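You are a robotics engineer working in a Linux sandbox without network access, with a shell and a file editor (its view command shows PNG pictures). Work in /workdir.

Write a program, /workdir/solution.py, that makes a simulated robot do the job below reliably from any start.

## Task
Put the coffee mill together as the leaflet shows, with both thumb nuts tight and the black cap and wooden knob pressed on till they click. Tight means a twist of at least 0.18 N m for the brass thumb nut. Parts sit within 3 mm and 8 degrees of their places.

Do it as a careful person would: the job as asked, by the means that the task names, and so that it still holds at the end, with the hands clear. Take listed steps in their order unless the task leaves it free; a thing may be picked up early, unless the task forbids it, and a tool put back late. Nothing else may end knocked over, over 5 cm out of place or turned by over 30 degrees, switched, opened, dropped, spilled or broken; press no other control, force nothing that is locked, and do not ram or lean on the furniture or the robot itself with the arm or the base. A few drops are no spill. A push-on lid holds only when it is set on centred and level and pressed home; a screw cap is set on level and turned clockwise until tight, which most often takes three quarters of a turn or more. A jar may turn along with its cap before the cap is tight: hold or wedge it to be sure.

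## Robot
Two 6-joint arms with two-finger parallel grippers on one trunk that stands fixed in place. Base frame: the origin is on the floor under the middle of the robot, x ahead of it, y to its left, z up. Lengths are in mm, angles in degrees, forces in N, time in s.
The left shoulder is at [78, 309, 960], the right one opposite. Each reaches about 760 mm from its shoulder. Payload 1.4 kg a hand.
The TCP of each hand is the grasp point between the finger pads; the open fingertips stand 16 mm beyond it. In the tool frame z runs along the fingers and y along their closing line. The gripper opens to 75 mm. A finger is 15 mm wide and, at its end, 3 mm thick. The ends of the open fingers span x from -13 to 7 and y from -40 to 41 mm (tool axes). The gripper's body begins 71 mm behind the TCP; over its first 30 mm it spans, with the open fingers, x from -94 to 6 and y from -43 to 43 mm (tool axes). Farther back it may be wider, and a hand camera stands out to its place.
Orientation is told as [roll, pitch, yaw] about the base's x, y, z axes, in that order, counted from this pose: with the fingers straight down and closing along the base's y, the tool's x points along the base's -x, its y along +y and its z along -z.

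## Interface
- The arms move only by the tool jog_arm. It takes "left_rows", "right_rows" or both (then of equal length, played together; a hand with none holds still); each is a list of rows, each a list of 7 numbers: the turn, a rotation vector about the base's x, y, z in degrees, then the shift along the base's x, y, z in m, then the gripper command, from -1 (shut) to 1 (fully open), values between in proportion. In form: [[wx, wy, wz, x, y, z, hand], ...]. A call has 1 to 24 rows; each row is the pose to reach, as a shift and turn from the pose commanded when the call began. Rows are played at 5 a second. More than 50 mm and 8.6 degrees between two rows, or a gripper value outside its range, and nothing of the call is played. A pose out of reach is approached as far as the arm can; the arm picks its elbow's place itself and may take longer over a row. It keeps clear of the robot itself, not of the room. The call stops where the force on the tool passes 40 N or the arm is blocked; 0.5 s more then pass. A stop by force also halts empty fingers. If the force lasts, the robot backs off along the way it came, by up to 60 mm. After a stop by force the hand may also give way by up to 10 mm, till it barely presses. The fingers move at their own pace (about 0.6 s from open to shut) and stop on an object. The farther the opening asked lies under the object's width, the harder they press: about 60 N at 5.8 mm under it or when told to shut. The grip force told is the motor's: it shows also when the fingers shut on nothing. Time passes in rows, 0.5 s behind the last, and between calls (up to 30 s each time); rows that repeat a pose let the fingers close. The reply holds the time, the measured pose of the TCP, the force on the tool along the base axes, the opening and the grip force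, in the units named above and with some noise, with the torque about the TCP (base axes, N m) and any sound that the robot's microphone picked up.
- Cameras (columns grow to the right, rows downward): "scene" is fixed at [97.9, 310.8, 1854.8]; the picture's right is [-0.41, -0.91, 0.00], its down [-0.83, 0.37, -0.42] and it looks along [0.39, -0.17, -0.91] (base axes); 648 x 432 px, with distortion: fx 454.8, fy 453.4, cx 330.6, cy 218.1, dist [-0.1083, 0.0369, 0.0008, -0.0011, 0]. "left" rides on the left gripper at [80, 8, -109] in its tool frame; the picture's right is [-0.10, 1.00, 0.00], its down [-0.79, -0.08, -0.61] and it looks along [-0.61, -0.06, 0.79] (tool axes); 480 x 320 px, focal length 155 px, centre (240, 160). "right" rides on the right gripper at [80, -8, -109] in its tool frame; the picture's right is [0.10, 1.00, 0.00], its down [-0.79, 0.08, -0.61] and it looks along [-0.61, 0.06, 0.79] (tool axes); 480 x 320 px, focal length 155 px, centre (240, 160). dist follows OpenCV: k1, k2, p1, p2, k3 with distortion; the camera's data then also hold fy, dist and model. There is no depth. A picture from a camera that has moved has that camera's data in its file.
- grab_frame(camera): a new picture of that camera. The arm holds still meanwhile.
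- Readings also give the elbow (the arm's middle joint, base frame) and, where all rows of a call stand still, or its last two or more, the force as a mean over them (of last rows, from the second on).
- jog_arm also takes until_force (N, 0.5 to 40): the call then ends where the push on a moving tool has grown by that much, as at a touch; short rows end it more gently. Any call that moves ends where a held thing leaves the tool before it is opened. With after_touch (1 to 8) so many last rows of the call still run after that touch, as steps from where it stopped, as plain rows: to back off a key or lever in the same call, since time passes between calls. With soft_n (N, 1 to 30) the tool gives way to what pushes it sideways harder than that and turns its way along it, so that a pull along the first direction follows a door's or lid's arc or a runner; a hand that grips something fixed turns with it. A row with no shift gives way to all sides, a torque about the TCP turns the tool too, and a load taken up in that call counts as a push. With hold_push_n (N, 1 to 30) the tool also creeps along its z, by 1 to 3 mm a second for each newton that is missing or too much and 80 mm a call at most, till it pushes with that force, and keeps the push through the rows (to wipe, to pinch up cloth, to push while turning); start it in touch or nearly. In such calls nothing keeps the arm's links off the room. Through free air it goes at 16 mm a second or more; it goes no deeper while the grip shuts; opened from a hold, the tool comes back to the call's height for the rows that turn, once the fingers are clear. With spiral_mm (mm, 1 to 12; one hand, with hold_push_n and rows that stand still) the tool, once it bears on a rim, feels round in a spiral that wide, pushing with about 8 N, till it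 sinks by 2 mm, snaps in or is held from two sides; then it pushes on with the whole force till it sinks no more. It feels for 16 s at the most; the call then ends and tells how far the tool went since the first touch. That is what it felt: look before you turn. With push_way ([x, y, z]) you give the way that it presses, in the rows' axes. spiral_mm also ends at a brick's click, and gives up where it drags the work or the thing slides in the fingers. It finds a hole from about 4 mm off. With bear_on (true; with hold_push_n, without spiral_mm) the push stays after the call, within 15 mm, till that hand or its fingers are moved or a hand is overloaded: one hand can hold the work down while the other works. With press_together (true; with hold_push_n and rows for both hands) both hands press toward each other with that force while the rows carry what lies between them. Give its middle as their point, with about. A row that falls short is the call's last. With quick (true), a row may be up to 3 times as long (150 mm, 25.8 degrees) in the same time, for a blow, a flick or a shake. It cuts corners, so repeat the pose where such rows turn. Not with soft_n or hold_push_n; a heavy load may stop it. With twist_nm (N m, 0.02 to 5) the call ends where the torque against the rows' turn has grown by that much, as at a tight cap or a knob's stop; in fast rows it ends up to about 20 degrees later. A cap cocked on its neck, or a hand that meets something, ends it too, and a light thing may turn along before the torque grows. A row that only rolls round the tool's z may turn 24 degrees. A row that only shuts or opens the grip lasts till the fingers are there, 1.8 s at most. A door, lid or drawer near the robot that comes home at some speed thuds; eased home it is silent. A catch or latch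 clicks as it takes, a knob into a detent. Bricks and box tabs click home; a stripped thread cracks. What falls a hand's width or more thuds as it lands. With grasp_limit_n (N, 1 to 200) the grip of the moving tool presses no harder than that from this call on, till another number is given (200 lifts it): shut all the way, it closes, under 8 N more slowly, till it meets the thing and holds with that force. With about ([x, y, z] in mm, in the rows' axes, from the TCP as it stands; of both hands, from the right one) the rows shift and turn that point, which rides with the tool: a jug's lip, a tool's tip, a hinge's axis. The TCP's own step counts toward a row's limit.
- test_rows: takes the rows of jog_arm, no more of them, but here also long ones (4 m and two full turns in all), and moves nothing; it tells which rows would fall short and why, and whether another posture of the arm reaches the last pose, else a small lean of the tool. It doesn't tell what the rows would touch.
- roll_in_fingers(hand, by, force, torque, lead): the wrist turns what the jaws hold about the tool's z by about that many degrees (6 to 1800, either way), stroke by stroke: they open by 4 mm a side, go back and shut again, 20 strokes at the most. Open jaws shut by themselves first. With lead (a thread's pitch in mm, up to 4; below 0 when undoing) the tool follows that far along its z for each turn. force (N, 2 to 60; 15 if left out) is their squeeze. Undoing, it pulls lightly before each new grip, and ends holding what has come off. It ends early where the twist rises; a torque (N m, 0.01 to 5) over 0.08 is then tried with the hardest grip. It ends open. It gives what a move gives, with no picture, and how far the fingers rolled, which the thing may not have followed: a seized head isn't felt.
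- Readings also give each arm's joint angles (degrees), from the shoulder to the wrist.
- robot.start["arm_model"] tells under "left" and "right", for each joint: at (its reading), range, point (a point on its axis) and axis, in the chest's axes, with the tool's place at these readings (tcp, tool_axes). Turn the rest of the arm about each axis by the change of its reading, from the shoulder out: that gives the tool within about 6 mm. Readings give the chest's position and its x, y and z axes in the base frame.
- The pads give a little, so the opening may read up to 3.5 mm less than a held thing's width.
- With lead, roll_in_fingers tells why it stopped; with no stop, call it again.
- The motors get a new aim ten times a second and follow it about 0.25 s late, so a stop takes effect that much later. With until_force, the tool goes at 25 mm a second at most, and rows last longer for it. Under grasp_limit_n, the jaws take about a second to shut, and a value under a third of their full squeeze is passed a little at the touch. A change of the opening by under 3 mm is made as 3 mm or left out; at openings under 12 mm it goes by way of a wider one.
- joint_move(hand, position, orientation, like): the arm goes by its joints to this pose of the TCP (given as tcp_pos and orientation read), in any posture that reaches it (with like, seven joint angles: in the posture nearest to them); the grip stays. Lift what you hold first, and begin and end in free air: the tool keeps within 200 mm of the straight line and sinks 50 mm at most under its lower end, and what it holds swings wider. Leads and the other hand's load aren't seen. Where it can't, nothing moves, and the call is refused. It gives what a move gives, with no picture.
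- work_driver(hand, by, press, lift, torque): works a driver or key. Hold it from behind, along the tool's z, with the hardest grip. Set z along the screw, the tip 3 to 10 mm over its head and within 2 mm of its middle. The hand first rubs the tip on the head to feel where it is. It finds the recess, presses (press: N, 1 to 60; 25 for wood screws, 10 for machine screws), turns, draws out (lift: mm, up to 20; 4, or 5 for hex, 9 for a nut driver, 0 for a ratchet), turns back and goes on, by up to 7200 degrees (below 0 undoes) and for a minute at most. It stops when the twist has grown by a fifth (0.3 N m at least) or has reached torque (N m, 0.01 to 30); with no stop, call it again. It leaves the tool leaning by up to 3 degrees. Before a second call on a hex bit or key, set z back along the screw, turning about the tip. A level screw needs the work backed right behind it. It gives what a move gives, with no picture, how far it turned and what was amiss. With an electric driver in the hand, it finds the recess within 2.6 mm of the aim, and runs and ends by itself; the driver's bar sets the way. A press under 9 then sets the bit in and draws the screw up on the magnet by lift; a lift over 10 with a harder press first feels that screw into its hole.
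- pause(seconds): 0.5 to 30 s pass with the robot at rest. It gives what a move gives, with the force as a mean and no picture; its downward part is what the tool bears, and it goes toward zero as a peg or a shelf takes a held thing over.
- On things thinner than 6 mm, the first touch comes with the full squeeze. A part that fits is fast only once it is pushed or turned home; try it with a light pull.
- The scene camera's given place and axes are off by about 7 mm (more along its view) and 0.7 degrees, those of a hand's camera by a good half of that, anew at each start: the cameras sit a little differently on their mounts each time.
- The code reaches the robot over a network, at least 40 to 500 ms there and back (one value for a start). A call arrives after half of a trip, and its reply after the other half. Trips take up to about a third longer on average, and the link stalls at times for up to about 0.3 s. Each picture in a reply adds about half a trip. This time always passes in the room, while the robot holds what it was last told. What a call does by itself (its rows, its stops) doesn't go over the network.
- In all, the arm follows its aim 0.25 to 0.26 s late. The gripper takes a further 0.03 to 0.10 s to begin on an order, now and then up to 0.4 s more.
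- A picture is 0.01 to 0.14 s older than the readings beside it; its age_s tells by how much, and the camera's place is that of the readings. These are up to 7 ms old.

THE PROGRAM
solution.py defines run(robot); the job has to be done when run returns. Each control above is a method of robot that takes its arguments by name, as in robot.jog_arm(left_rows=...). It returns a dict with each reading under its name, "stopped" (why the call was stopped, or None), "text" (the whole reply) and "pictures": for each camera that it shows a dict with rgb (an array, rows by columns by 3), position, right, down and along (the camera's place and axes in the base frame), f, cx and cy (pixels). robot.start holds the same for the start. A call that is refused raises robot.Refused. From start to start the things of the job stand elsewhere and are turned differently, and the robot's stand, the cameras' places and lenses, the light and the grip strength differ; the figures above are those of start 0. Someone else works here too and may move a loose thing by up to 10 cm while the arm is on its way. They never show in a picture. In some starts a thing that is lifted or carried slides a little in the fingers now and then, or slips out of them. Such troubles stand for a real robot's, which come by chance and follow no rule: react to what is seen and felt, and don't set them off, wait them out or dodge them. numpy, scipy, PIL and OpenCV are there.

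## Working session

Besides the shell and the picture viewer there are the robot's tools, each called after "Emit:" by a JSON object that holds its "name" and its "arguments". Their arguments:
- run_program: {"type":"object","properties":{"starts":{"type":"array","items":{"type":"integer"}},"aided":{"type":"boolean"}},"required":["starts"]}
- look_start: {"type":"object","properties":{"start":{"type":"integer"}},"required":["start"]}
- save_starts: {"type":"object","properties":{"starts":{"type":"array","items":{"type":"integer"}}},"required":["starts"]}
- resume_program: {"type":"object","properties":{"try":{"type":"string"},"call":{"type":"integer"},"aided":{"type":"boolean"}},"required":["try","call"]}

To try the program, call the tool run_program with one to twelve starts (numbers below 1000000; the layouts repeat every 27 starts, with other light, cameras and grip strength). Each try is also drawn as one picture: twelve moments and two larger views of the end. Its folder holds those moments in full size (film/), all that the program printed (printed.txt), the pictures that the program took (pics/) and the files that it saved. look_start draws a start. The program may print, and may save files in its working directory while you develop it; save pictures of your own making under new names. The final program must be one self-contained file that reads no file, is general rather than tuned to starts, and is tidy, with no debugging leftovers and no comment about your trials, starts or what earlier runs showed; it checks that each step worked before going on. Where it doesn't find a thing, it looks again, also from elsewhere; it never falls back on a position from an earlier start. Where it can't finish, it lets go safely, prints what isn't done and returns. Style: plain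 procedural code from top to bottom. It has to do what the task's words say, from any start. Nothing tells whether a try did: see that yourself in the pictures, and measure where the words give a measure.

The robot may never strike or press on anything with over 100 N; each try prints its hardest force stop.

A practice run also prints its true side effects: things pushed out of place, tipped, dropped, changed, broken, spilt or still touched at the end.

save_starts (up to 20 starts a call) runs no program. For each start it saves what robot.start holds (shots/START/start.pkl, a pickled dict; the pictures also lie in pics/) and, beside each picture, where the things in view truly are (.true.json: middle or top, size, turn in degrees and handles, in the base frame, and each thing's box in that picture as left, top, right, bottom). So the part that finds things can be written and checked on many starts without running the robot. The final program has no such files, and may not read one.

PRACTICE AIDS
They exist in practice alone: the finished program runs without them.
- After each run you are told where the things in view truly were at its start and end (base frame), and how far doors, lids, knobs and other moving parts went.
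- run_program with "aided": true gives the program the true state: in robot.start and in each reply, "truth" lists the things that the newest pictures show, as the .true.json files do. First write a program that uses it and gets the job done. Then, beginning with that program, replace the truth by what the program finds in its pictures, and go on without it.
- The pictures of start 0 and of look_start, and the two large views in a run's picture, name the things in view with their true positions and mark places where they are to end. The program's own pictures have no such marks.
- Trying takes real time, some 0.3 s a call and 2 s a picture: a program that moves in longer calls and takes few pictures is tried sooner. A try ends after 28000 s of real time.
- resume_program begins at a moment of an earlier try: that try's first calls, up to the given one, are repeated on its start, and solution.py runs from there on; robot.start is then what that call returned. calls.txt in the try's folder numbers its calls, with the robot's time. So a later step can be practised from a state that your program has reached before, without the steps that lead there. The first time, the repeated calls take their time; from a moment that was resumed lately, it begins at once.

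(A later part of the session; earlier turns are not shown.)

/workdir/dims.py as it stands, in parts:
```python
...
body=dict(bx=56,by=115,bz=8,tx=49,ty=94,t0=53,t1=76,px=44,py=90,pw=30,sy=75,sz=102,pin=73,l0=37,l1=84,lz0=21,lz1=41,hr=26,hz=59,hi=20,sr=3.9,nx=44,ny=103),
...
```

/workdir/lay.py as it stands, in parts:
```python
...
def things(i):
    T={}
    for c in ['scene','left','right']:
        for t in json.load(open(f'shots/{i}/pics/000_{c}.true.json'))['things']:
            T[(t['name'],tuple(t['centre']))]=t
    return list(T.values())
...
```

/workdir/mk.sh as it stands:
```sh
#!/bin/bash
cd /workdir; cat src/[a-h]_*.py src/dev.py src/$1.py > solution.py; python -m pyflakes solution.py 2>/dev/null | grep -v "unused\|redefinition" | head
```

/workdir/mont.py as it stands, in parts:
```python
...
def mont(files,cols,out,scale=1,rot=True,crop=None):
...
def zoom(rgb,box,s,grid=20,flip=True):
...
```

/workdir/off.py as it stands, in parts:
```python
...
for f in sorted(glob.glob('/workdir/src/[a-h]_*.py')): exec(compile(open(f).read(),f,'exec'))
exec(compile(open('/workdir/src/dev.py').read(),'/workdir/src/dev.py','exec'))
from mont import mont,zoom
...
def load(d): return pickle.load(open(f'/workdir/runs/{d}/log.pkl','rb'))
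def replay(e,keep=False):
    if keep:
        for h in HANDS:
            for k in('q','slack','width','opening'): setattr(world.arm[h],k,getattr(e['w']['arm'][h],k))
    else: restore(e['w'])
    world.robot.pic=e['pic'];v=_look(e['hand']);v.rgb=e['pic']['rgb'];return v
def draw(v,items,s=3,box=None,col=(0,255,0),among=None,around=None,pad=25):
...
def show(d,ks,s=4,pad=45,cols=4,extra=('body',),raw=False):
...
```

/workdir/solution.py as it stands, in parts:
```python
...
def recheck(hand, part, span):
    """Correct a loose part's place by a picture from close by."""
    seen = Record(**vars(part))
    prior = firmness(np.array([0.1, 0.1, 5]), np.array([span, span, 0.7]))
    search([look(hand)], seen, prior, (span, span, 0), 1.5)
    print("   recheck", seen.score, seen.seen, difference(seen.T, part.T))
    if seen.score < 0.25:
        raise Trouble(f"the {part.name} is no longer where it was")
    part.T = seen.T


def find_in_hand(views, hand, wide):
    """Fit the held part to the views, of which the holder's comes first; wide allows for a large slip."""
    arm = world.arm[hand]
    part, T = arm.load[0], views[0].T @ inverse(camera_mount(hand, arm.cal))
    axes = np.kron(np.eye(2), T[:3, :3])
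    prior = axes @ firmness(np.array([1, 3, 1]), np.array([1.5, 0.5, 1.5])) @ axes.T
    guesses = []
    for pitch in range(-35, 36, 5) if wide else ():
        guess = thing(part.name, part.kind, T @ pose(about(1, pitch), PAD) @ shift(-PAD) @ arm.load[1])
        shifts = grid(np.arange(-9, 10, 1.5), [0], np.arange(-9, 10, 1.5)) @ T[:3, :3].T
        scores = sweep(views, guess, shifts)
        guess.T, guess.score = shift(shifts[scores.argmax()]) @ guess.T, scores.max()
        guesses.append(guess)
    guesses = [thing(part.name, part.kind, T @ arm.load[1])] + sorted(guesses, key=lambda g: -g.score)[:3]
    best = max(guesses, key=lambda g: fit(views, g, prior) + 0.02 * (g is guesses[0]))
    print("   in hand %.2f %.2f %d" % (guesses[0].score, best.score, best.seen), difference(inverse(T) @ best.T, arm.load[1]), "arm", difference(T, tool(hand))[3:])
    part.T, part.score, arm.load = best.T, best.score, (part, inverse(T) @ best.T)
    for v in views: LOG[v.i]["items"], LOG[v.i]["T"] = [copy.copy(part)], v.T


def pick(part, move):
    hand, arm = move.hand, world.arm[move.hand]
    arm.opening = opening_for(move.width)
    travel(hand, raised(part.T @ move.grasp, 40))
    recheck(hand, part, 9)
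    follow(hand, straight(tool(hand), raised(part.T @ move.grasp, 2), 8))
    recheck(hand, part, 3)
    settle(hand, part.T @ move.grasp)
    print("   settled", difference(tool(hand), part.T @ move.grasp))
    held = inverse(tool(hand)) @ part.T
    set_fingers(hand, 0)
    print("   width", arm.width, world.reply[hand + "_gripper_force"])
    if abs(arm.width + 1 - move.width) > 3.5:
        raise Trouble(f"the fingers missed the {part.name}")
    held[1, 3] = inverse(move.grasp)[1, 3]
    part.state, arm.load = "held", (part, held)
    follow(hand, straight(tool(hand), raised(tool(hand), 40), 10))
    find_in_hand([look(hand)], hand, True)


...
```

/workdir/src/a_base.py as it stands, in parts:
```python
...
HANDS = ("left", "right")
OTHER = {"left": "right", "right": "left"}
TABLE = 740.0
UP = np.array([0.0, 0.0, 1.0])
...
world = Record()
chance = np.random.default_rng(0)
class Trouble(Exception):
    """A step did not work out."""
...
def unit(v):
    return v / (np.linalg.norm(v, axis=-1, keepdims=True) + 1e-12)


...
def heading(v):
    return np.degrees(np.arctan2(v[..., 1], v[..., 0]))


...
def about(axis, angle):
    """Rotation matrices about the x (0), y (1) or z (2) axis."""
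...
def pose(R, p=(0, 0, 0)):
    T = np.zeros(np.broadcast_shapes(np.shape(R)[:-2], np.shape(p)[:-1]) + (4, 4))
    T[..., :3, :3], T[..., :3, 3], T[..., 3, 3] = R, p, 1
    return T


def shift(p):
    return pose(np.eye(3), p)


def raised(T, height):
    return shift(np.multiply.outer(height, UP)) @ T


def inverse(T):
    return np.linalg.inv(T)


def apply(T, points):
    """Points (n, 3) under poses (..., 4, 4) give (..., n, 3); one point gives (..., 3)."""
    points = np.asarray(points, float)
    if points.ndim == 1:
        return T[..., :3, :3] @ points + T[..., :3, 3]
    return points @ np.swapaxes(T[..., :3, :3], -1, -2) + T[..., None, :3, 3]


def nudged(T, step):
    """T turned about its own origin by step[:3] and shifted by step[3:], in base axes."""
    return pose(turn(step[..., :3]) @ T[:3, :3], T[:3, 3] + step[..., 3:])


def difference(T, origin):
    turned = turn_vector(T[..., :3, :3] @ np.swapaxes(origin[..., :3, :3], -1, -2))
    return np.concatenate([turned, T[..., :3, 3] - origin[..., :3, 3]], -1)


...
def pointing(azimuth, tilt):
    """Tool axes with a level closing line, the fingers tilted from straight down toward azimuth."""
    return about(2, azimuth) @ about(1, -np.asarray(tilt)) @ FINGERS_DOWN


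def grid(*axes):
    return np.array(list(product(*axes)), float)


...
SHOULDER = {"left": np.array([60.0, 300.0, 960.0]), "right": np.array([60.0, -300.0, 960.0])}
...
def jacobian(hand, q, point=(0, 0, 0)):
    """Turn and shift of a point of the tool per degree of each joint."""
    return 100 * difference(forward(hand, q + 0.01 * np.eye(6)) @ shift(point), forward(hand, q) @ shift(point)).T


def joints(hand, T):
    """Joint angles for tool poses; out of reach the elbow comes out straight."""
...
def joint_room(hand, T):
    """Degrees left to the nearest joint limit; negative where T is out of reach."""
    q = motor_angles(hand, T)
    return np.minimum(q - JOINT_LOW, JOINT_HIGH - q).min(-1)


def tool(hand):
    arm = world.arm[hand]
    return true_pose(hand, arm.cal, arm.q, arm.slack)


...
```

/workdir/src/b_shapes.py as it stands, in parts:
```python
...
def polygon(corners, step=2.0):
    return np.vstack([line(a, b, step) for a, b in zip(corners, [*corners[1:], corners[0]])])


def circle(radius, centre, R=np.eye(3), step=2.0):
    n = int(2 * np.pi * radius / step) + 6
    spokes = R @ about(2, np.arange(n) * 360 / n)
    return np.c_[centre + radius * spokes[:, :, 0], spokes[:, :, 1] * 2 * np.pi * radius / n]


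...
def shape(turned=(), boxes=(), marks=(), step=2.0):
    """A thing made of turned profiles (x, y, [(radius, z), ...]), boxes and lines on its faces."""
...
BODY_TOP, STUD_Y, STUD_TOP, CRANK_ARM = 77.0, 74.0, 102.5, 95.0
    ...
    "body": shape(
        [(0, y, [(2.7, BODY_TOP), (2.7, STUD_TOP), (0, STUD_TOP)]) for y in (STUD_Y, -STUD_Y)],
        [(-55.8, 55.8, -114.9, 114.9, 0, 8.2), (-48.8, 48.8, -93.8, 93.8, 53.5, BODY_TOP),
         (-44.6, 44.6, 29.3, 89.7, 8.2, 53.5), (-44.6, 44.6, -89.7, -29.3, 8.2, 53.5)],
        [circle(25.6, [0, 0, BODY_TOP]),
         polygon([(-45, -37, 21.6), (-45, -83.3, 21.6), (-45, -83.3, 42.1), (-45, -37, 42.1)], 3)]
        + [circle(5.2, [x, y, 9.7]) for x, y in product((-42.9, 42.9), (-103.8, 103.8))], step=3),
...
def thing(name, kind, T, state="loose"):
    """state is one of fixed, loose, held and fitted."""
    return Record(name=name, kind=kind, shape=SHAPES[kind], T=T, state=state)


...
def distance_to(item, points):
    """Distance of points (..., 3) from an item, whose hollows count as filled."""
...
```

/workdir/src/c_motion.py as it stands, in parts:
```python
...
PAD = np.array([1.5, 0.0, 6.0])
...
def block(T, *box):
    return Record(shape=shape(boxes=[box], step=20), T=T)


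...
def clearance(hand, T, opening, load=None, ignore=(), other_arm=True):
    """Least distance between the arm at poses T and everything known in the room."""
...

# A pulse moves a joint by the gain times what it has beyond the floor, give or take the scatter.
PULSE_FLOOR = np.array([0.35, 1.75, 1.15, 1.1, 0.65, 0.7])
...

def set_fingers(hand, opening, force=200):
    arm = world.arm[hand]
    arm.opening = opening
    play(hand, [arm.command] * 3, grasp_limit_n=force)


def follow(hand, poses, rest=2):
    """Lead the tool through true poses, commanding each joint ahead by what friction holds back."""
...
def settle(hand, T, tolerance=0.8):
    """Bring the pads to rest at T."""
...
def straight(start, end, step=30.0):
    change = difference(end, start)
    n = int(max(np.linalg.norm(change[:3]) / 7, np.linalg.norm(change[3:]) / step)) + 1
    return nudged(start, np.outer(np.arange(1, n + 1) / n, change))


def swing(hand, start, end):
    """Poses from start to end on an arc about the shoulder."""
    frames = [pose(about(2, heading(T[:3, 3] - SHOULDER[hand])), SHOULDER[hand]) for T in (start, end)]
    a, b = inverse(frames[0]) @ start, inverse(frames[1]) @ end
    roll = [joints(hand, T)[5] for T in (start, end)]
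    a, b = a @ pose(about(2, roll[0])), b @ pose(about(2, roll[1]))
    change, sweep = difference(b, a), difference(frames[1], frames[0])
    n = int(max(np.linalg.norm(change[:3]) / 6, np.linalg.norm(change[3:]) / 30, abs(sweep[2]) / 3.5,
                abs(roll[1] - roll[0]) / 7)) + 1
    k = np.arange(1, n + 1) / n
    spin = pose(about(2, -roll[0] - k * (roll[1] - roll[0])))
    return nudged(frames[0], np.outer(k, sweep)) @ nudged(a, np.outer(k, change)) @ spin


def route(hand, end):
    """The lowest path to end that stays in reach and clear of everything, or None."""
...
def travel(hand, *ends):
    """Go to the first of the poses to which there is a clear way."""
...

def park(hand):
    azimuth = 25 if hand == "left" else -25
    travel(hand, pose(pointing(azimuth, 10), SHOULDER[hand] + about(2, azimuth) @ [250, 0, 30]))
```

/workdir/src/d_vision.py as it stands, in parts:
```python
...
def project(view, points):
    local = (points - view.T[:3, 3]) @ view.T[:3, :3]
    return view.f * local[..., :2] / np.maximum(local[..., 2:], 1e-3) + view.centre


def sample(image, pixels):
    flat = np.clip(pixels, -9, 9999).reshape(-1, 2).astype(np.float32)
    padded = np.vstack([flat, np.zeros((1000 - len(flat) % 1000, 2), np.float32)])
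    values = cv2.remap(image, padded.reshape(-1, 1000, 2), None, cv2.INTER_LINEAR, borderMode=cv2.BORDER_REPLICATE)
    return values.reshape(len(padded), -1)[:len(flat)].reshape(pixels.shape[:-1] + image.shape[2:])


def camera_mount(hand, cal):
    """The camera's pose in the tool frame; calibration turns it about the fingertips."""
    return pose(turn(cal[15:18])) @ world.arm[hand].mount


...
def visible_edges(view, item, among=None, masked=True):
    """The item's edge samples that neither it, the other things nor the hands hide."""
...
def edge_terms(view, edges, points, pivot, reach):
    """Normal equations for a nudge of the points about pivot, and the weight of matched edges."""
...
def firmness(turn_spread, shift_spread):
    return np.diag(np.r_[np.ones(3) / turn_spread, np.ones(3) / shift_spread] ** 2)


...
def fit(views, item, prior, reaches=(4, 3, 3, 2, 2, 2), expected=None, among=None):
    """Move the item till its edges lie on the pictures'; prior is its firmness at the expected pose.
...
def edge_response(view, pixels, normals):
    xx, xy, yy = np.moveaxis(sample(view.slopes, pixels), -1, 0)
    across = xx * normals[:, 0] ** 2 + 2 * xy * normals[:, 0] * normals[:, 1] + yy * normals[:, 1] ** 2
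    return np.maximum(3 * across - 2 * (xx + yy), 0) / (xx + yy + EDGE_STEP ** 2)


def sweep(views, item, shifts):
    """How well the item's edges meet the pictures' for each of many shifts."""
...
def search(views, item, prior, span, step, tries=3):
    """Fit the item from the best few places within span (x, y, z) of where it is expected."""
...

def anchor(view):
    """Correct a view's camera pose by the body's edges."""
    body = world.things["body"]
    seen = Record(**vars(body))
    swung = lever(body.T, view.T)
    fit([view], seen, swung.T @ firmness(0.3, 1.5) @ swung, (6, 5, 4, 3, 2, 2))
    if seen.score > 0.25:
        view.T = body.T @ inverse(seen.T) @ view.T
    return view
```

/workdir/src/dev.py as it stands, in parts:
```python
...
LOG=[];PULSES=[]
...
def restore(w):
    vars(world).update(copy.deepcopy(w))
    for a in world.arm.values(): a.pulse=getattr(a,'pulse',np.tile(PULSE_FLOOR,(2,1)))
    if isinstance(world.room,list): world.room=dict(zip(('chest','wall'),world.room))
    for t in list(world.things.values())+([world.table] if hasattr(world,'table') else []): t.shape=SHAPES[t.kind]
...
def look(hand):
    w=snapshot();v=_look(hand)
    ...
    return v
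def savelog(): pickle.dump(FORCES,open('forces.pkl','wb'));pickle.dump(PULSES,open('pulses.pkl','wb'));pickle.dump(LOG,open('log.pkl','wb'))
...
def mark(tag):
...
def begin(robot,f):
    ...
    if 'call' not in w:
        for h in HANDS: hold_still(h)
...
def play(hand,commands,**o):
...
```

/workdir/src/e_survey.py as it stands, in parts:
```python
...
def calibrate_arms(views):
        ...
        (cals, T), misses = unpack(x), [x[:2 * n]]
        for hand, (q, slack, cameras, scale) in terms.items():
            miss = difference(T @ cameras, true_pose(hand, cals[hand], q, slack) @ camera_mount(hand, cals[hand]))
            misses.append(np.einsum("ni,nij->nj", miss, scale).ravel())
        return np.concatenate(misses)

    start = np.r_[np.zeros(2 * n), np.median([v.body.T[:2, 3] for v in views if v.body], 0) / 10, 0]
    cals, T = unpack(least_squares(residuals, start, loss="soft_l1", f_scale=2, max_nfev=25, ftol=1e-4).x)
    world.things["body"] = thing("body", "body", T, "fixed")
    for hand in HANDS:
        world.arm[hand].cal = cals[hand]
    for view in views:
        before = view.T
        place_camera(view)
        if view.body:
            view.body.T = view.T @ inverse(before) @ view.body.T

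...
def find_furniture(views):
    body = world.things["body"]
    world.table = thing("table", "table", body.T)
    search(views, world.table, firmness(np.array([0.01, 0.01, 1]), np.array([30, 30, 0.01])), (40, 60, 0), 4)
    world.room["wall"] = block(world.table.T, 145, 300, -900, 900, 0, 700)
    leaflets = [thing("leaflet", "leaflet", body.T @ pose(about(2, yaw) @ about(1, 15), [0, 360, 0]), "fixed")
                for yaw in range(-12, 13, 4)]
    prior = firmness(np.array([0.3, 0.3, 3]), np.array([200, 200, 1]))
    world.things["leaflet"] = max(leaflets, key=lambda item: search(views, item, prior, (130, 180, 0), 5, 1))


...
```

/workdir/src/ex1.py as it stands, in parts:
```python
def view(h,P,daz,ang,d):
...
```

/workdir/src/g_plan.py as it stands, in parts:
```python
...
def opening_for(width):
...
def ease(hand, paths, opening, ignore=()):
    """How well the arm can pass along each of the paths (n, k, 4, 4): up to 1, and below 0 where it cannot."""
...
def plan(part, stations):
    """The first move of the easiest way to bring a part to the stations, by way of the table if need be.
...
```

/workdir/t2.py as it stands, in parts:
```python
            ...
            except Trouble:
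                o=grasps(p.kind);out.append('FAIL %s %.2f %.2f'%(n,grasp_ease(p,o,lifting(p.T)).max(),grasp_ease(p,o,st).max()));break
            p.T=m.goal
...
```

```bash
cd /workdir && sed -i 's/\[a-h\]/[a-k]/' mk.sh off.py && python - <<'E'
import re
p='src/d_vision.py';s=open(p).read()
a=s.index('def anchor(view)')
s=s[:a]+'''def anchor(view):
    """Correct a view's camera pose by the edges of the mill as far as it stands."""
    seen = [vars(visible_edges(view, item)) for item in world.things.values() if item.state == "fitted"]
    edges = Record(**{key: np.concatenate([e[key] for e in seen]) for key in seen[0]})
    shifts = grid(*[np.arange(-6, 6.1)] * 2) @ view.T[:3, :2].T
    scores = edge_response(view, project(view, edges.points - shifts[:, None]), edges.normals) @ edges.weights
    view.T, prior = shift(shifts[np.argmax(scores - 0.2 * (shifts ** 2).sum(1))]) @ view.T, firmness(0.4, 2)
    for reach in (5, 4, 4, 3, 3, 2, 2, 2):
        H, b, found = edge_terms(view, edges, edges.points, view.T[:3, 3], reach)
        view.T = nudged(view.T, -np.linalg.solve(H + prior, b + prior @ difference(view.T, view.expected)))
    view.score = found / (edges.weights.sum() + 3)
    return view


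'''
open(p,'w').write(s)
p='src/e_survey.py';s=open(p).read()
s=s.replace('thing("body", "body", T, "fixed")','thing("body", "body", T, "fitted")')
s=s.replace('''    world.room["wall"] =''','''    world.drawer_lane = block(body.T, -165, -50, -42, 42, 0, 60)
    world.room["wall"] =''')
open(p,'w').write(s)
p='src/dev.py';s=open(p).read()
s=s.replace("    if isinstance(world.room,list)","    if 'body' in world.things: world.things['body'].state='fitted'\n    if isinstance(world.room,list)")
open(p,'w').write(s)
p='src/b_shapes.py';s=open(p).read()
s=s.replace('''        [circle(25.6, [0, 0, BODY_TOP]),
''','''        [circle(25.6, [0, 0, BODY_TOP]), polygon(grid((-48.8, 48.8), (-93.8, 93.8), [59])[[0, 1, 3, 2]], 3),
''')
open(p,'w').write(s)
E
cat > t7.py <<'E'
from off import *
L=load('021_start0')
ims=[]
for k in (0,1):
    v=anchor(replay(L[k]));print(v.score,difference(v.T,v.expected));ims.append(draw(v,[world.things['body']],3,box=(0,0,400,180))[::-1,::-1].copy())
mont(ims,1,'v/a.png',rot=False)
E
python t7.py
```

```text
0.6336268251738577 [ 0.08  0.17 -0.04  0.98  0.5  -1.16]
0.6232647918836078 [-0.14  0.06  0.07 -1.48  4.07  0.75]
```

View /workdir/v/a.png

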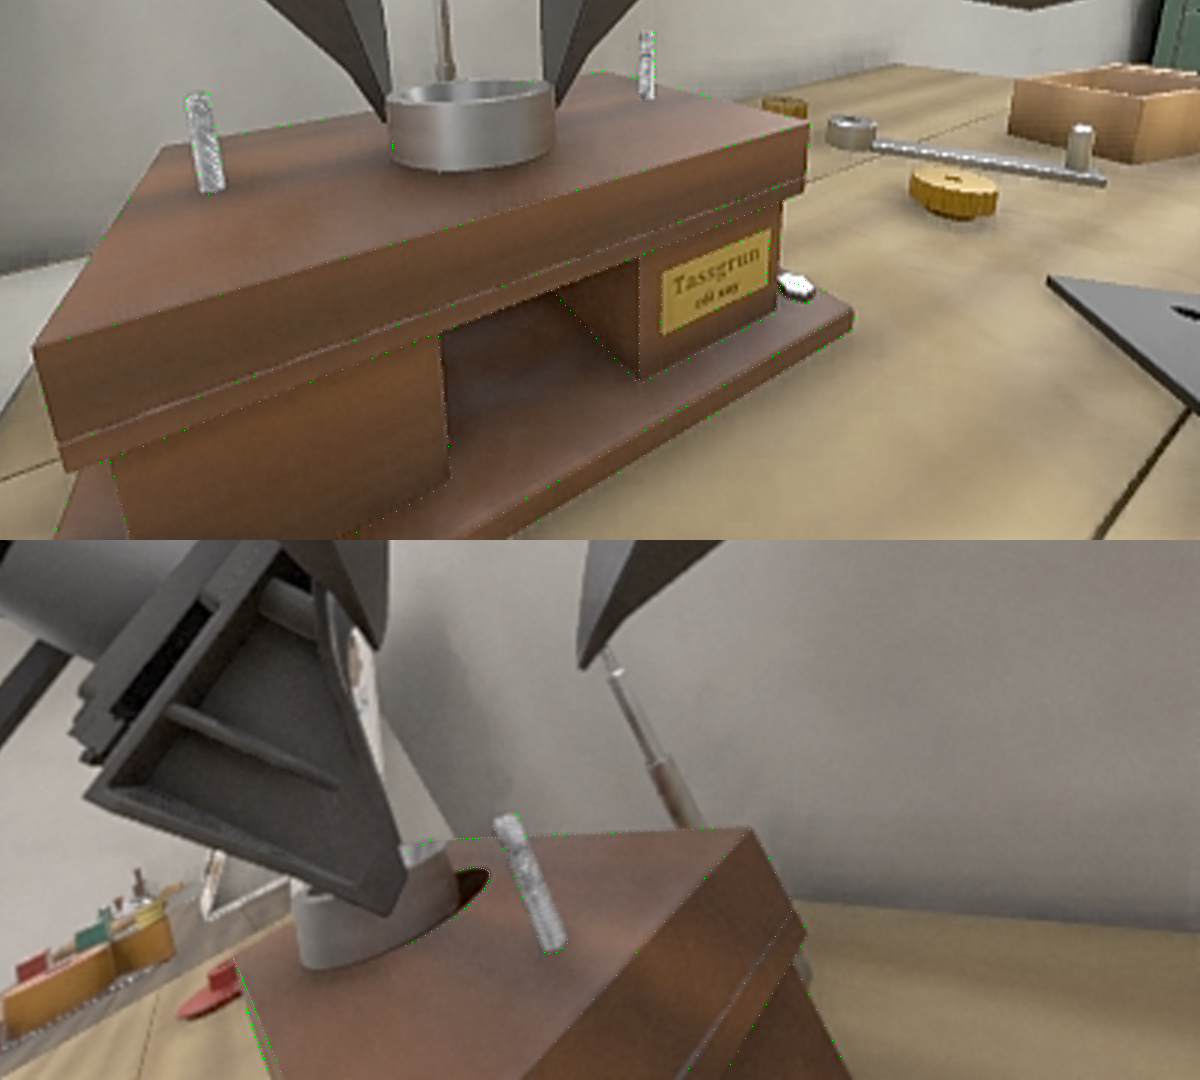

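```bash
cd /workdir && python - <<'E'
p='src/b_shapes.py';s=open(p).read()
s=s.replace('(2.7, BODY_TOP), (2.7, STUD_TOP)','(3.2, BODY_TOP), (3.2, STUD_TOP)')
open(p,'w').write(s)
p='src/c_motion.py';s=open(p).read()
s=s.replace('''# A pulse moves''','''STIFFNESS = np.radians([80, 80, 80, 10, 5, 5])  # N m for each degree between command and joint.

# A pulse moves''')
s=s.replace('''def set_fingers(hand, opening, force=200):
    arm = world.arm[hand]
    arm.opening = opening
    play(hand, [arm.command] * 3, grasp_limit_n=force)
''','''def strain(hand, q, force, torque=(0, 0, 0)):
    """How far beyond q to command the joints for the pads to press with a force (N) and a torque (N m)."""
    return jacobian(hand, q, PAD).T @ np.r_[torque, np.degrees(force) / 1000] / STIFFNESS


def at_rest(hand):
    """The command under which the arm stays where it is and presses on nothing."""
    return world.arm[hand].q + world.arm[hand].lag.mean(0)


def set_fingers(hand, opening, force=200):
    play(hand, [at_rest(hand)])
    world.arm[hand].opening = opening
    play(hand, [at_rest(hand)] * 5, grasp_limit_n=force)
''')
s=s.replace('''def park(hand):
    azimuth = 25 if hand == "left" else -25
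    travel(hand, pose(pointing(azimuth, 10), SHOULDER[hand] + about(2, azimuth) @ [250, 0, 30]))
''','''def park(hand):
    azimuth = 25 if hand == "left" else -25
    T = pose(pointing(azimuth, 10), SHOULDER[hand] + about(2, azimuth) @ [250, 0, 30])
    if np.abs(difference(T, tool(hand))).max() > 15:
        travel(hand, T)
''')
s=s.replace('''def swing(hand''','''def glide(hand, end, step=6.0):
    follow(hand, straight(tool(hand), end, step))


def swing(hand''')
open(p,'w').write(s)
E
cat > src/h_handle.py <<'E'
# ---------------------------------------------------------------- taking and watching

def recheck(views, part, span):
    """Correct a loose part's place by pictures from close by; the last must show it."""
    seen = Record(**{**vars(part), "T": raised(part.T, TABLE - apply(part.T, part.shape.edges[:, :3])[:, 2].min())})
    prior = firmness(np.array([0.1, 0.1, 5]), np.array([2, 2, 1]))
    search(views, seen, prior, (span, span, 2), 1.5)
    T, score = seen.T, fit(views[-1:], seen, firmness(0.1, 0.3))
    print("   recheck %.2f %d" % (seen.score, seen.seen), difference(T, part.T), difference(seen.T, T)[3:])
    LOG[views[-1].i]["items"] = [copy.copy(seen)]
    if score < 0.25:
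        raise Trouble(f"the {part.name} is no longer where it was")
    part.T = seen.T


def find_in_hand(views, hand):
    """Fit the held part, which may have slipped, to the views; the holder's comes first."""
    arm = world.arm[hand]
    part, T = arm.load[0], views[0].T @ inverse(camera_mount(hand, arm.cal))
    axes = np.kron(np.eye(2), T[:3, :3])
    prior = axes @ firmness(np.array([1, 3, 1]), np.array([1.5, 0.5, 1.5])) @ axes.T
    best = thing(part.name, part.kind, T @ arm.load[1])
    first = fit(views, best, prior)
    if first < max(0.35, part.score - 0.07):
        guesses = []
        for pitch in range(-35, 36, 5):
            guess = thing(part.name, part.kind, T @ pose(about(1, pitch), PAD) @ shift(-PAD) @ arm.load[1])
            shifts = grid(np.arange(-9, 10, 1.5), [0], np.arange(-9, 10, 1.5)) @ T[:3, :3].T
            scores = sweep(views, guess, shifts)
            guess.T, guess.score = shift(shifts[scores.argmax()]) @ guess.T, scores.max()
            guesses.append(guess)
        for guess in sorted(guesses, key=lambda g: -g.score)[:3]:
            if fit(views, guess, prior) > best.score + 0.02:
                best = guess
    print("   in hand %.2f %.2f %d" % (first, best.score, best.seen), difference(inverse(T) @ best.T, arm.load[1]), "arm", difference(T, tool(hand))[3:], [round(getattr(v,"score",0),2) for v in views])
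    for v in views: LOG[v.i]["items"], LOG[v.i]["T"] = [copy.copy(best)], v.T
    if best.score < 0.22:
        raise Trouble(f"the {part.name} is not seen in the fingers")
    part.T, part.score, arm.load = best.T, best.score, (part, inverse(T) @ best.T)
    return part.T


def pick(part, move):
    hand, arm, views = move.hand, world.arm[move.hand], []
    park(OTHER[hand])
    arm.opening = opening_for(move.width)
    travel(hand, *raised(part.T @ move.grasp, np.array([90, 70, 55])))
    for height, span in ((35, 9), (3, 4)):
        views.append(look(hand))
        recheck(views, part, span)
        glide(hand, raised(part.T @ move.grasp, height), 8)
    recheck(views + [look(hand)], part, 2)
    settle(hand, part.T @ move.grasp)
    print("   settled", difference(tool(hand), part.T @ move.grasp))
    held = inverse(tool(hand)) @ part.T
    set_fingers(hand, 0)
    print("   width", arm.width, world.reply[hand + "_gripper_force"])
    if abs(arm.width + 1 - move.width) > 3.5:
        raise Trouble(f"the fingers missed the {part.name}")
    held[1, 3] = inverse(move.grasp)[1, 3]
    part.state, arm.load = "held", (part, held)
    glide(hand, raised(tool(hand), 40), 10)
    find_in_hand([look(hand)], hand)


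def let_go(hand):
    """Open the fingers and draw back the clearest way."""
    arm = world.arm[hand]
    if arm.load:
        arm.load[0].state, arm.load = "loose", None
    set_fingers(hand, opening_for(arm.width))
    draw_back(hand)


def draw_back(hand):
    T, arm = tool(hand), world.arm[hand]
    ways = unit(grid((-1, -0.4, 0, 0.4, 1), (0.1, 0.5, 1)) @ [unit(np.cross(T[:3, 1], UP)), UP])
    paths = shift(ways[:, None] * np.array([12, 25, 40])[:, None]) @ T
    merit = np.minimum(clearance(hand, paths, arm.width), 25).sum(1) + 5 * np.minimum(joint_room(hand, paths).min(1), 0)
    glide(hand, paths[merit.argmax(), -1], 8)


def put_down(hand, spot):
    arm = world.arm[hand]
    part = arm.load[0]
    travel(hand, raised(spot, 25) @ inverse(arm.load[1]))
    find_in_hand([look(hand)], hand)
    glide(hand, raised(spot, 12) @ inverse(arm.load[1]))
    glide(hand, raised(spot, -2) @ inverse(arm.load[1]), 3)
    print("   down", difference(part.T, spot))
    part.T = pose(spot[:3, :3], [*part.T[:2, 3], spot[2, 3]])
    let_go(hand)


def fetch(part, stations):
    """Get a part into a hand that can bring it to the stations."""
    for _ in range(4):
        move = plan(part, stations)
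        print(" plan", part.name, move.hand, move.direct, "%.2f %.2f" % (move.worth, move.a), move.b, joints(move.hand, part.T @ move.grasp), joints(move.hand, move.goal @ move.grasp))
        pick(part, move)
        if move.direct:
            return move.hand, move.goal
        put_down(move.hand, move.goal)
    raise Trouble(f"the {part.name} cannot be gripped the right way round")


def watch(holder, point, descent):
    """Bring the other hand's camera to where it sees the mill, and the point across the holder's line of sight."""
    hand, n = OTHER[holder], 6000
    view, mount = look(hand), camera_mount(hand, world.arm[hand].cal)
    azimuth, elevation, distance, skew, tilt, roll = chance.uniform(
        (-180, 8, 120, -45, 0, -40), (180, 45, 300, 45, 75, 40), (n, 6)).T
    rays = (about(2, azimuth) @ about(1, elevation))[:, :, 0]
    T = pose(pointing(azimuth + skew, tilt) @ about(2, roll), point - distance[:, None] * rays) @ shift(-mount[:3, 3])
    corners = apply(world.things["body"].T, grid((-49, 49), (-94, 94), (8, BODY_TOP)))
    local = apply(inverse(T @ mount), np.vstack([point + grid(*[(-22, 22)] * 3), corners]))
    free = sample(view.mask, project(Record(**{**vars(view), "T": np.eye(4)}), local)) == 0
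    own_ray = unit(point - apply(tool(holder), world.arm[holder].mount[:3, 3]))
    across = np.abs(np.sin(np.radians(azimuth - heading(own_ray))))
    merit = (0.2 + across) * (0.3 + free[:, 8:].mean(1)) / np.sqrt(distance * np.abs(local[:, :8, 2].mean(1)))
    merit *= free[:, :8].all(1) * (joint_room(hand, T) > 5)
    for k in np.argsort(-merit)[:np.count_nonzero(merit)]:
        if clearance(hand, raised(T[k], np.linspace(-30, descent, 5)), 75).min() > 15:
            path = route(hand, T[k])
            if path is not None:
                print("   watch", np.r_[azimuth[k], heading(own_ray), elevation[k], distance[k], skew[k], tilt[k]])
                return follow(hand, path, rest=3)


def measure(hand, others=()):
    """Find where the held part is over the mill."""
    return find_in_hand([anchor(look(h)) for h in (hand, *others)], hand)


def carry_to(hand, T, goal, step=6.0):
    """Move the held part, which was just seen at T, to goal."""
    glide(hand, goal @ inverse(T) @ tool(hand), step)


TIP = np.array([4.0, 0.0, 15.0])


def fingertip_path(points, ignore=()):
    """The hand and the tool poses that lead the shut fingers' tips through the points most easily."""
    R = np.array([pointing(azimuth, tilt) @ about(2, roll) for azimuth, tilt, roll in
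                  product(range(-90, 91, 10), range(0, 66, 8), range(-90, 91, 30))])
    paths = pose(R[:, None], points) @ shift(-TIP)
    merit = np.array([ease(hand, paths, 0, ignore) for hand in HANDS])
    k, best = np.unravel_index(merit.argmax(), merit.shape)
    print("   tip", merit.max(), joints(HANDS[k], paths[best, 0]))
    if merit.max() <= 0:
        raise Trouble("the fingertips cannot get there")
    return HANDS[k], paths[best]


E
cat > src/i_steps.py <<'E'
# ---------------------------------------------------------------- the steps

def on_body(x, y, z, yaw=0):
    return world.things["body"].T @ pose(about(2, yaw), [x, y, z])


def clear_lane():
    for part in list(world.things.values()):
        if part.state == "loose" and part.name != "drawer" and distance_to(
                world.drawer_lane, apply(part.T, part.shape.edges[:, :3])).min() < 8:
            move = plan(part, None)
            print(" clear", part.name, move.hand)
            pick(part, move)
            put_down(move.hand, move.goal)


def start_drawer(drawer):
    stations = np.array([on_body(x, 0, z) for x, z in ((-32, 11), (-65, 11), (-98, 11), (-98, 45))])
    hand, _ = fetch(drawer, stations)
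    travel(hand, stations[3] @ inverse(world.arm[hand].load[1]))
    for goal in (on_body(-104, 0, 14), on_body(-92, 0, 11), stations[1], on_body(-32, 0, 9)):
        T = measure(hand)
        print("  drawer", difference(T, on_body(0, 0, 0)))
        carry_to(hand, T, goal, 4)
    T = measure(hand)
    print("  drawer", difference(T, on_body(0, 0, 0)))
    let_go(hand)


def push_drawer(drawer):
    out = apply(inverse(on_body(0, 0, 0)), drawer.T[:3, 3])[0]
    points = apply(on_body(-65, 0, 31), [(0, 0, 0), (out - 14, 0, 0), (out - 20, 0, 40)])
    hand, path = fingertip_path(points, ["drawer"])
    park(OTHER[hand])
    world.arm[hand].opening = 0
    travel(hand, path[2])
    for goal in (path[1], path[0], shift([6, 0, 0]) @ path[0], shift([15, 0, 0]) @ path[0], path[1], path[2]):
        view = anchor(look(hand))
        search([view], drawer, firmness(2, 20), (40, 0, 0), 1)
        LOG[view.i]["items"], LOG[view.i]["T"] = [copy.copy(drawer)], view.T
        print("  push", drawer.score, difference(drawer.T, on_body(0, 0, 0)), apply(inverse(on_body(0,0,0)) @ tool(hand), TIP), true("drawer"))
        glide(hand, view.expected @ inverse(view.T) @ goal, 4)


E
cat >> src/dev.py <<'E'
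def true(name):
    return [(t['centre'],t['yaw'],t['tilt'],t['foot_top_z'][0]-740) for t in world.robot.truth or [] if {'ring':'ring burr','spindle':'burr spindle','hopper':'bean hopper','crank':'mill crank'}.get(name,name.split()[-1]) in t['name']]
E
cat > src/ex4.py <<'E'
def run(robot):
    begin(robot,'v/w_0.pkl')
    try:
        clear_lane();mark('lane')
        start_drawer(world.things['drawer']);mark('dr1')
        push_drawer(world.things['drawer']);mark('dr2')
    finally:
        savelog()
E
./mk.sh ex4
```

```text
(no output)
```

Emit:
{"name": "resume_program", "arguments": {"try": "010_start0", "call": 60, "aided": true}}

```text
start 0: the program ran to its end; ended at 272 s after 61 calls; force stops 0; side effects: none; picture: runs/023_start0/film.png
truly, at the start (base frame, mm): grounds drawer middle [523.0, -332.0, 761.0], turned -16.0 degrees; ring burr middle [524.0, 345.0, 749.0], turned 86.0 degrees; burr spindle middle [683.0, 69.0, 806.0], turned -53.0 degrees; bean hopper middle [420.0, -49.0, 763.0], turned -48.0 degrees; brass bush middle [432.0, 346.0, 749.0], turned 161.0 degrees; hopper lid middle [545.0, 497.0, 752.0], turned 77.0 degrees; grind dial middle [452.0, 112.0, 749.0], turned 45.0 degrees; mill crank middle [567.0, -209.0, 755.0], turned -157.0 degrees; brass thumb nut middle [659.0, -200.0, 749.0], turned 104.0 degrees; brass thumb nut middle [539.0, -133.0, 749.0], turned 80.0 degrees; black spindle cap middle [477.0, 217.0, 750.0], turned -174.0 degrees; wooden crank knob middle [426.0, -208.0, 754.0], turned 67.0 degrees; leaflet middle [679.0, 456.0, 888.0], turned -93.0 degrees
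truly, at the end (base frame, mm): grounds drawer middle [565.0, 102.0, 771.0], turned -92.0 degrees; ring burr middle [524.0, 345.0, 749.0], turned 86.0 degrees; burr spindle middle [683.0, 69.0, 806.0], turned -53.0 degrees; bean hopper middle [420.0, -49.0, 763.0], turned -48.0 degrees; brass bush middle [432.0, 346.0, 749.0], turned 161.0 degrees; hopper lid middle [545.0, 497.0, 752.0], turned 77.0 degrees; grind dial middle [405.0, 213.0, 749.0], turned 59.0 degrees; mill crank middle [567.0, -209.0, 755.0], turned -157.0 degrees; brass thumb nut middle [659.0, -200.0, 749.0], turned 104.0 degrees; brass thumb nut middle [539.0, -133.0, 749.0], turned 80.0 degrees; black spindle cap middle [477.0, 217.0, 750.0], turned -174.0 degrees; wooden crank knob middle [426.0, -208.0, 754.0], turned 67.0 degrees; leaflet middle [679.0, 456.0, 888.0], turned -93.0 degrees
.26  0.32]
   width 22.7 60.0
   in hand 0.52 0.52 92 [ 0.06 -0.36 -0.01 -0.72  0.18 -0.28] arm [-0.02  0.11  0.53] [0]
   in hand 0.54 0.54 91 [-0.02  1.07  0.    0.09 -0.01  0.1 ] arm [-0.02 -0.03  0.96] [0]
   down [ 0.38  1.56  0.17 -5.46  1.99  0.21]
MARK lane 81
 plan drawer right True 0.48 0.98 0.47383902862387495 [-18.77  57.45  75.57  52.85  54.8   97.15] [ 50.75  63.92  64.08  10.42 -39.94 -35.89]
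   recheck 0.55 204 [-0.01  0.01  0.25 -2.45 -0.93  0.43] [-0.01 -0.01 -0.02]
   recheck 0.47 211 [ 0.03  0.03  0.42  0.36  0.81 -0.59] [ 0.43 -0.12 -0.07]
   recheck 0.58 128 [-0.    0.03  0.03 -0.48 -0.11  0.22] [ 0.13 -0.    0.1 ]
   settled [ 0.05  0.05  0.05 -0.36 -0.53  0.28]
   width 55.3 60.2
   in hand 0.57 0.57 115 [ 0.33  0.56  0.21 -0.09  0.1  -0.09] arm [-0.27  0.24 -0.01] [0]
   in hand 0.58 0.58 115 [-0.27 -0.48  0.12 -0.15  0.05 -0.11] arm [-1.72  1.86 -0.1 ] [np.float64(0.69)]
  drawer [  -0.4     0.97    0.91 -103.82    0.25   36.59]
   in hand 0.51 0.63 116 [-0.01 -0.29 -0.08 -0.04  0.03 -1.55] arm [ 0.7  -0.36 -0.03] [np.float64(0.71)]
  drawer [  -0.19    0.65    0.08 -105.32   -0.99   12.36]
   in hand 0.62 0.62 116 [-0.05 -0.03  0.08 -0.    0.01 -0.03] arm [0.09 0.26 0.21] [np.float64(0.67)]
  drawer [  0.02   0.19  -0.1  -92.32   1.86  10.64]
   in hand 0.64 0.64 116 [ 0.1   0.34  0.    0.25 -0.03  0.11] arm [0.33 0.5  0.2 ] [np.float64(0.61)]
  drawer [  0.19   0.48   0.16 -64.67   1.49   9.95]
   in hand 0.72 0.72 116 [ 0.01  0.1  -0.08  0.14 -0.    0.04] arm [ 0.61  0.89 -0.07] [np.float64(0.57)]
  drawer [  0.     0.15   0.25 -32.37   1.64   9.73]
MARK dr1 108
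   tip 0.9603298926030458 [46.55 70.58 41.73 36.77 -8.68 15.85]
  push 0.5262521584520584 [  0.32  -0.46  -0.39 -31.61   1.06   9.94] [-117.21    0.53   69.41] [([537.0, 104.0, 771.0], -92.0, 0, 10.0)]
  push 0.543025299035018 [  0.49  -0.53  -0.3  -31.58   1.07  10.15] [-112.82   -0.71   30.83] [([537.0, 104.0, 771.0], -92.0, 0, 10.0)]
  push 0.3466305508919232 [ 0.88 -1.68  2.12 -8.05 -1.02 14.32] [-70.52   4.51  31.81] [([565.0, 102.0, 771.0], -92.0, 0, 10.0)]
  push 0.4693206376220381 [  0.82  -1.1    0.81 -12.27  -1.14  11.88] [-70.02   4.21  31.39] [([565.0, 102.0, 771.0], -92.0, 0, 10.0)]
  push 0.4661870523888272 [  0.03  -0.17  -0.03 -11.58  -1.65  10.28] [-67.69   7.44  28.75] [([565.0, 102.0, 771.0], -92.0, 0, 10.0)]
  push 0.515725305394359 [ 0.73 -1.13  0.3  -4.93 -1.15 11.73] [-110.5    -1.31   28.64] [([565.0, 102.0, 771.0], -92.0, 0, 10.0)]
MARK dr2 121
```

```bash
cd /workdir && cat > t7.py <<'E'
from off import *
L=load('023_start0')
print([(k,e['by'][-1]) for k,e in enumerate(L)])
show(L,[9,10,13,15,17,19],s=4,pad=65,cols=3)
E
python t7.py; head -12 runs/023_start0/printed.txt; ls pics start0/pics
```

```text
[(0, 'pick'), (1, 'pick'), (2, 'pick'), (3, 'pick'), (4, 'put_down'), (5, 'pick'), (6, 'pick'), (7, 'pick'), (8, 'pick'), (9, 'measure'), (10, 'measure'), (11, 'measure'), (12, 'measure'), (13, 'measure'), (14, 'push_drawer'), (15, 'push_drawer'), (16, 'push_drawer'), (17, 'push_drawer'), (18, 'push_drawer'), (19, 'push_drawer')]
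 clear dial left
   recheck 0.67 92 [-0.    0.   -0.    0.56  1.12  0.27] [-0.   -0.01 -0.  ]
   recheck 0.60 106 [ 0.    0.   -0.   -0.97 -1.11  0.32] [-0.19 -0.34 -0.  ]
   recheck 0.51 107 [ 0.    0.   -0.01 -0.07 -0.17 -0.07] [-0.27 -0.6   0.04]
   settled [-0.34  0.34 -0.05  0.51 -0.26  0.32]
   width 22.7 60.0
   in hand 0.52 0.52 92 [ 0.06 -0.36 -0.01 -0.72  0.18 -0.28] arm [-0.02  0.11  0.53] [0]
   in hand 0.54 0.54 91 [-0.02  1.07  0.    0.09 -0.01  0.1 ] arm [-0.02 -0.03  0.96] [0]
   down [ 0.38  1.56  0.17 -5.46  1.99  0.21]
MARK lane 81
 plan drawer right True 0.48 0.98 0.47383902862387495 [-18.77  57.45  75.57  52.85  54.8   97.15] [ 50.75  63.92  64.08  10.42 -39.94 -35.89]
   recheck 0.55 204 [-0.01  0.01  0.25 -2.45 -0.93  0.43] [-0.01 -0.01 -0.02]
pics:

start0/pics:
000_left.json
000_left.png
000_right.json
000_right.png
000_scene.json
000_scene.png
```

View /workdir/v/a.png

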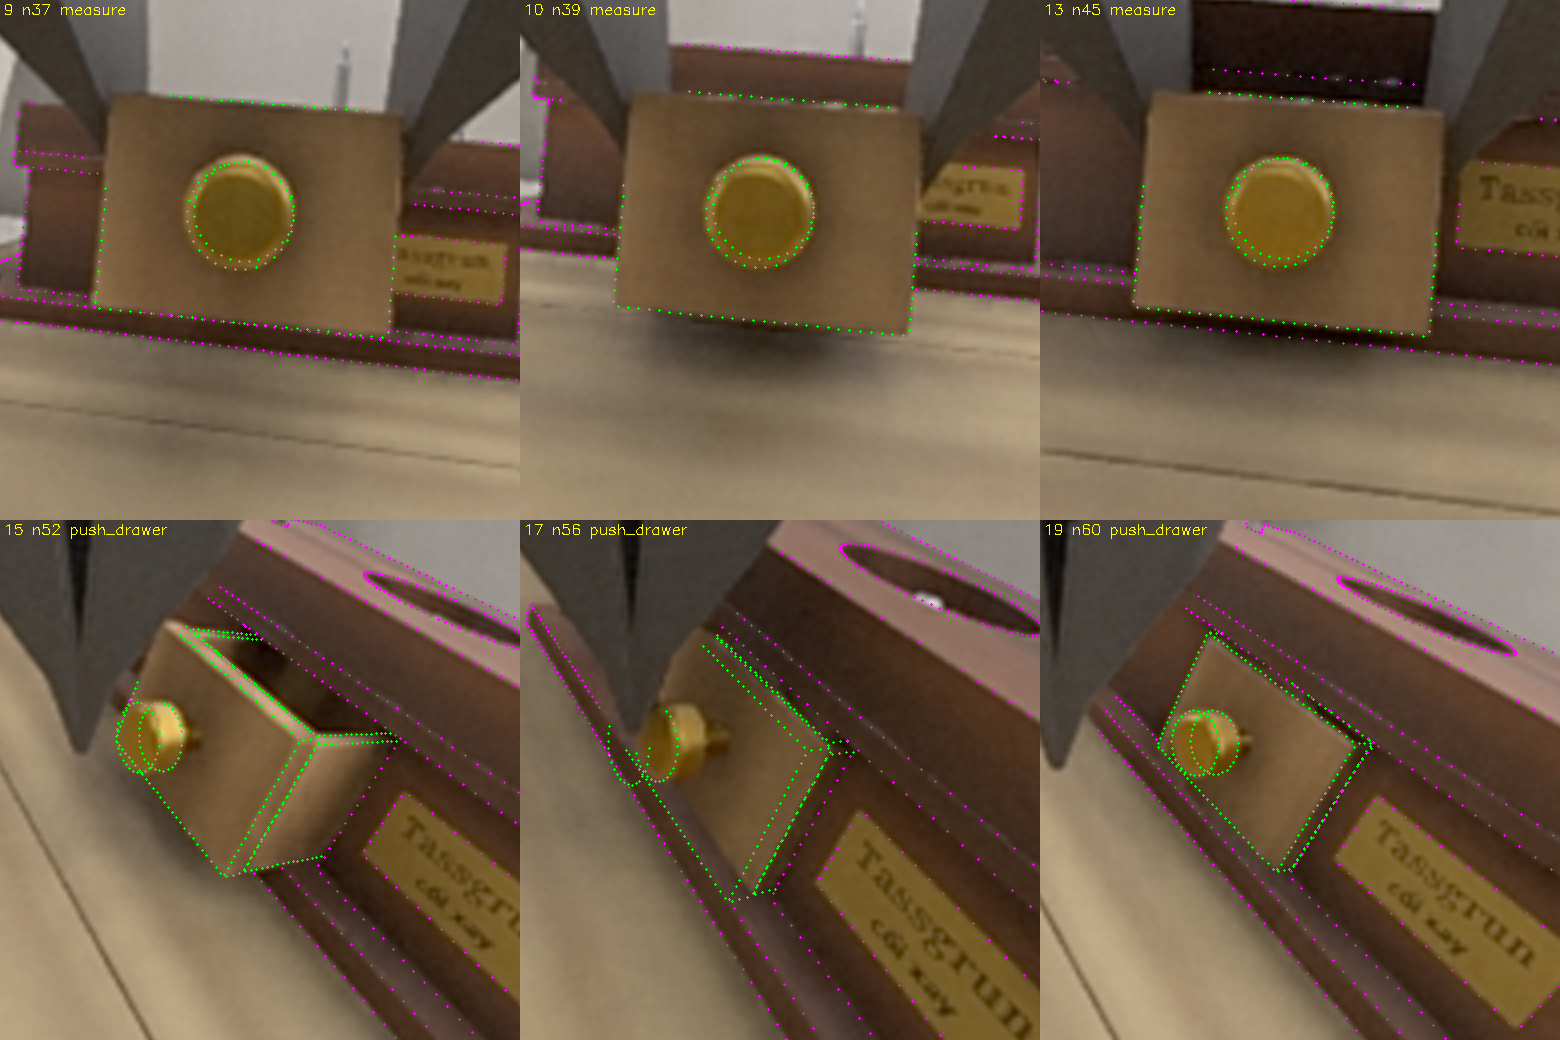

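```bash
cd /workdir && for d in 003_start8 004_start0 005_start0; do echo $d $(ls runs/$d/pics/*.png | wc -l); done; python - <<'E'
from mont import *
mont(sorted(glob.glob('runs/004_start0/pics/*.png'))[:12]+sorted(glob.glob('runs/003_start8/pics/*.png'))[:12],6,'v/a.png',scale=0.5)
E
```

```text
003_start8 3
004_start0 19
005_start0 3
```

View /workdir/v/a.png

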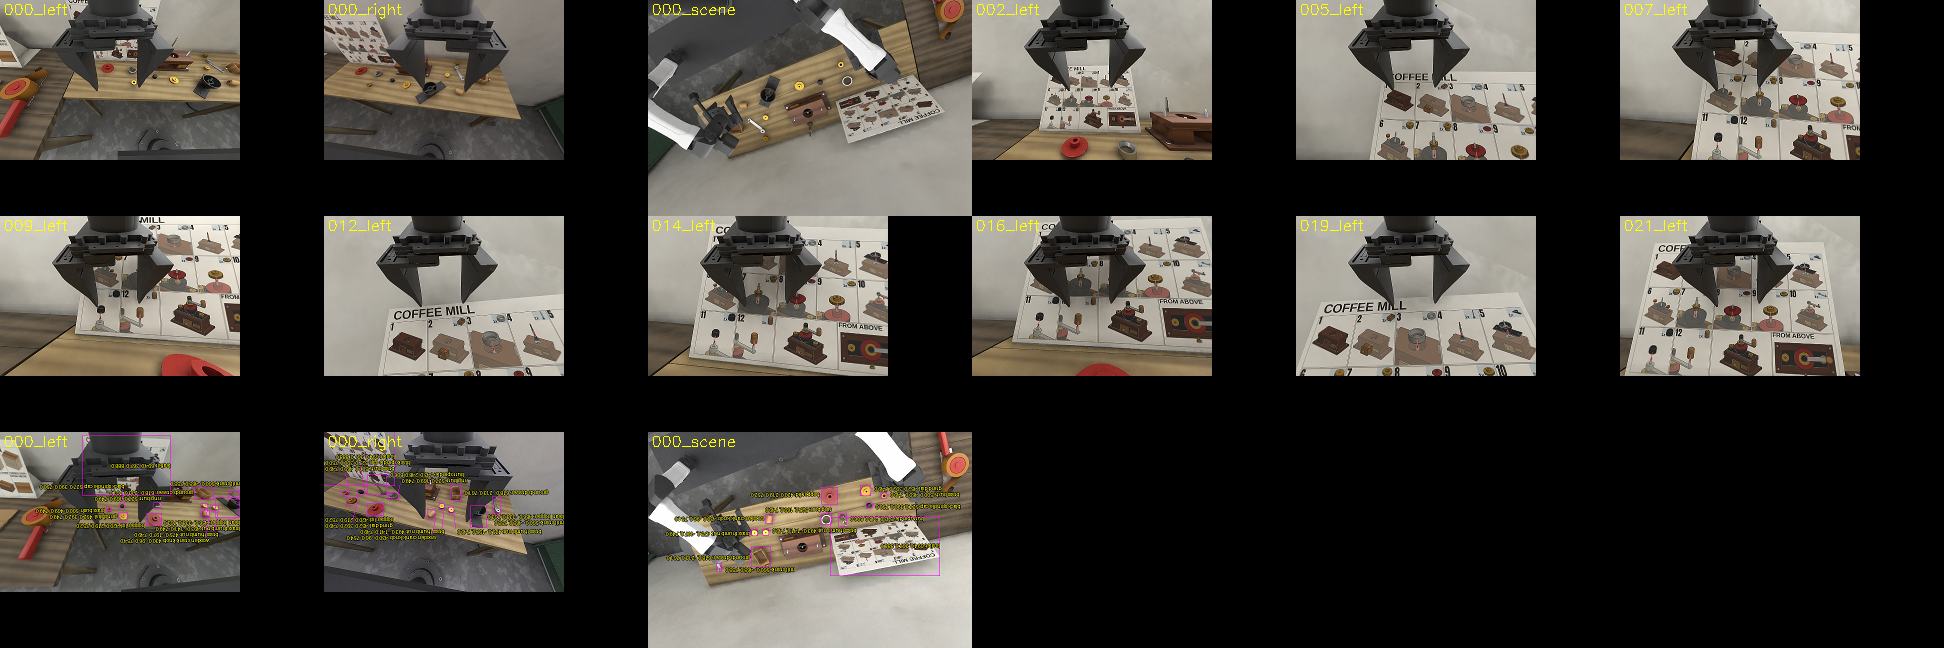

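```bash
cd /workdir && ls runs/004_start0/pics/*.png | tail -8; python - <<'E'
from mont import *
fs=sorted(glob.glob('runs/004_start0/pics/*.png'))
R=lambda f:cv2.imread(f)[:,:,::-1]
mont([zoom(R(fs[8]),(250,170,480,310),4,0),zoom(R(fs[11]),(170,180,400,320),4,0)]+[zoom(R(f),(10,40,470,320),2,0) for f in fs[12:14]],2,'v/a.png',rot=False)
E
```

```text
runs/004_start0/pics/021_left.png
runs/004_start0/pics/023_left.png
runs/004_start0/pics/026_left.png
runs/004_start0/pics/028_left.png
runs/004_start0/pics/030_left.png
runs/004_start0/pics/033_left.png
runs/004_start0/pics/035_left.png
runs/004_start0/pics/037_left.png
```

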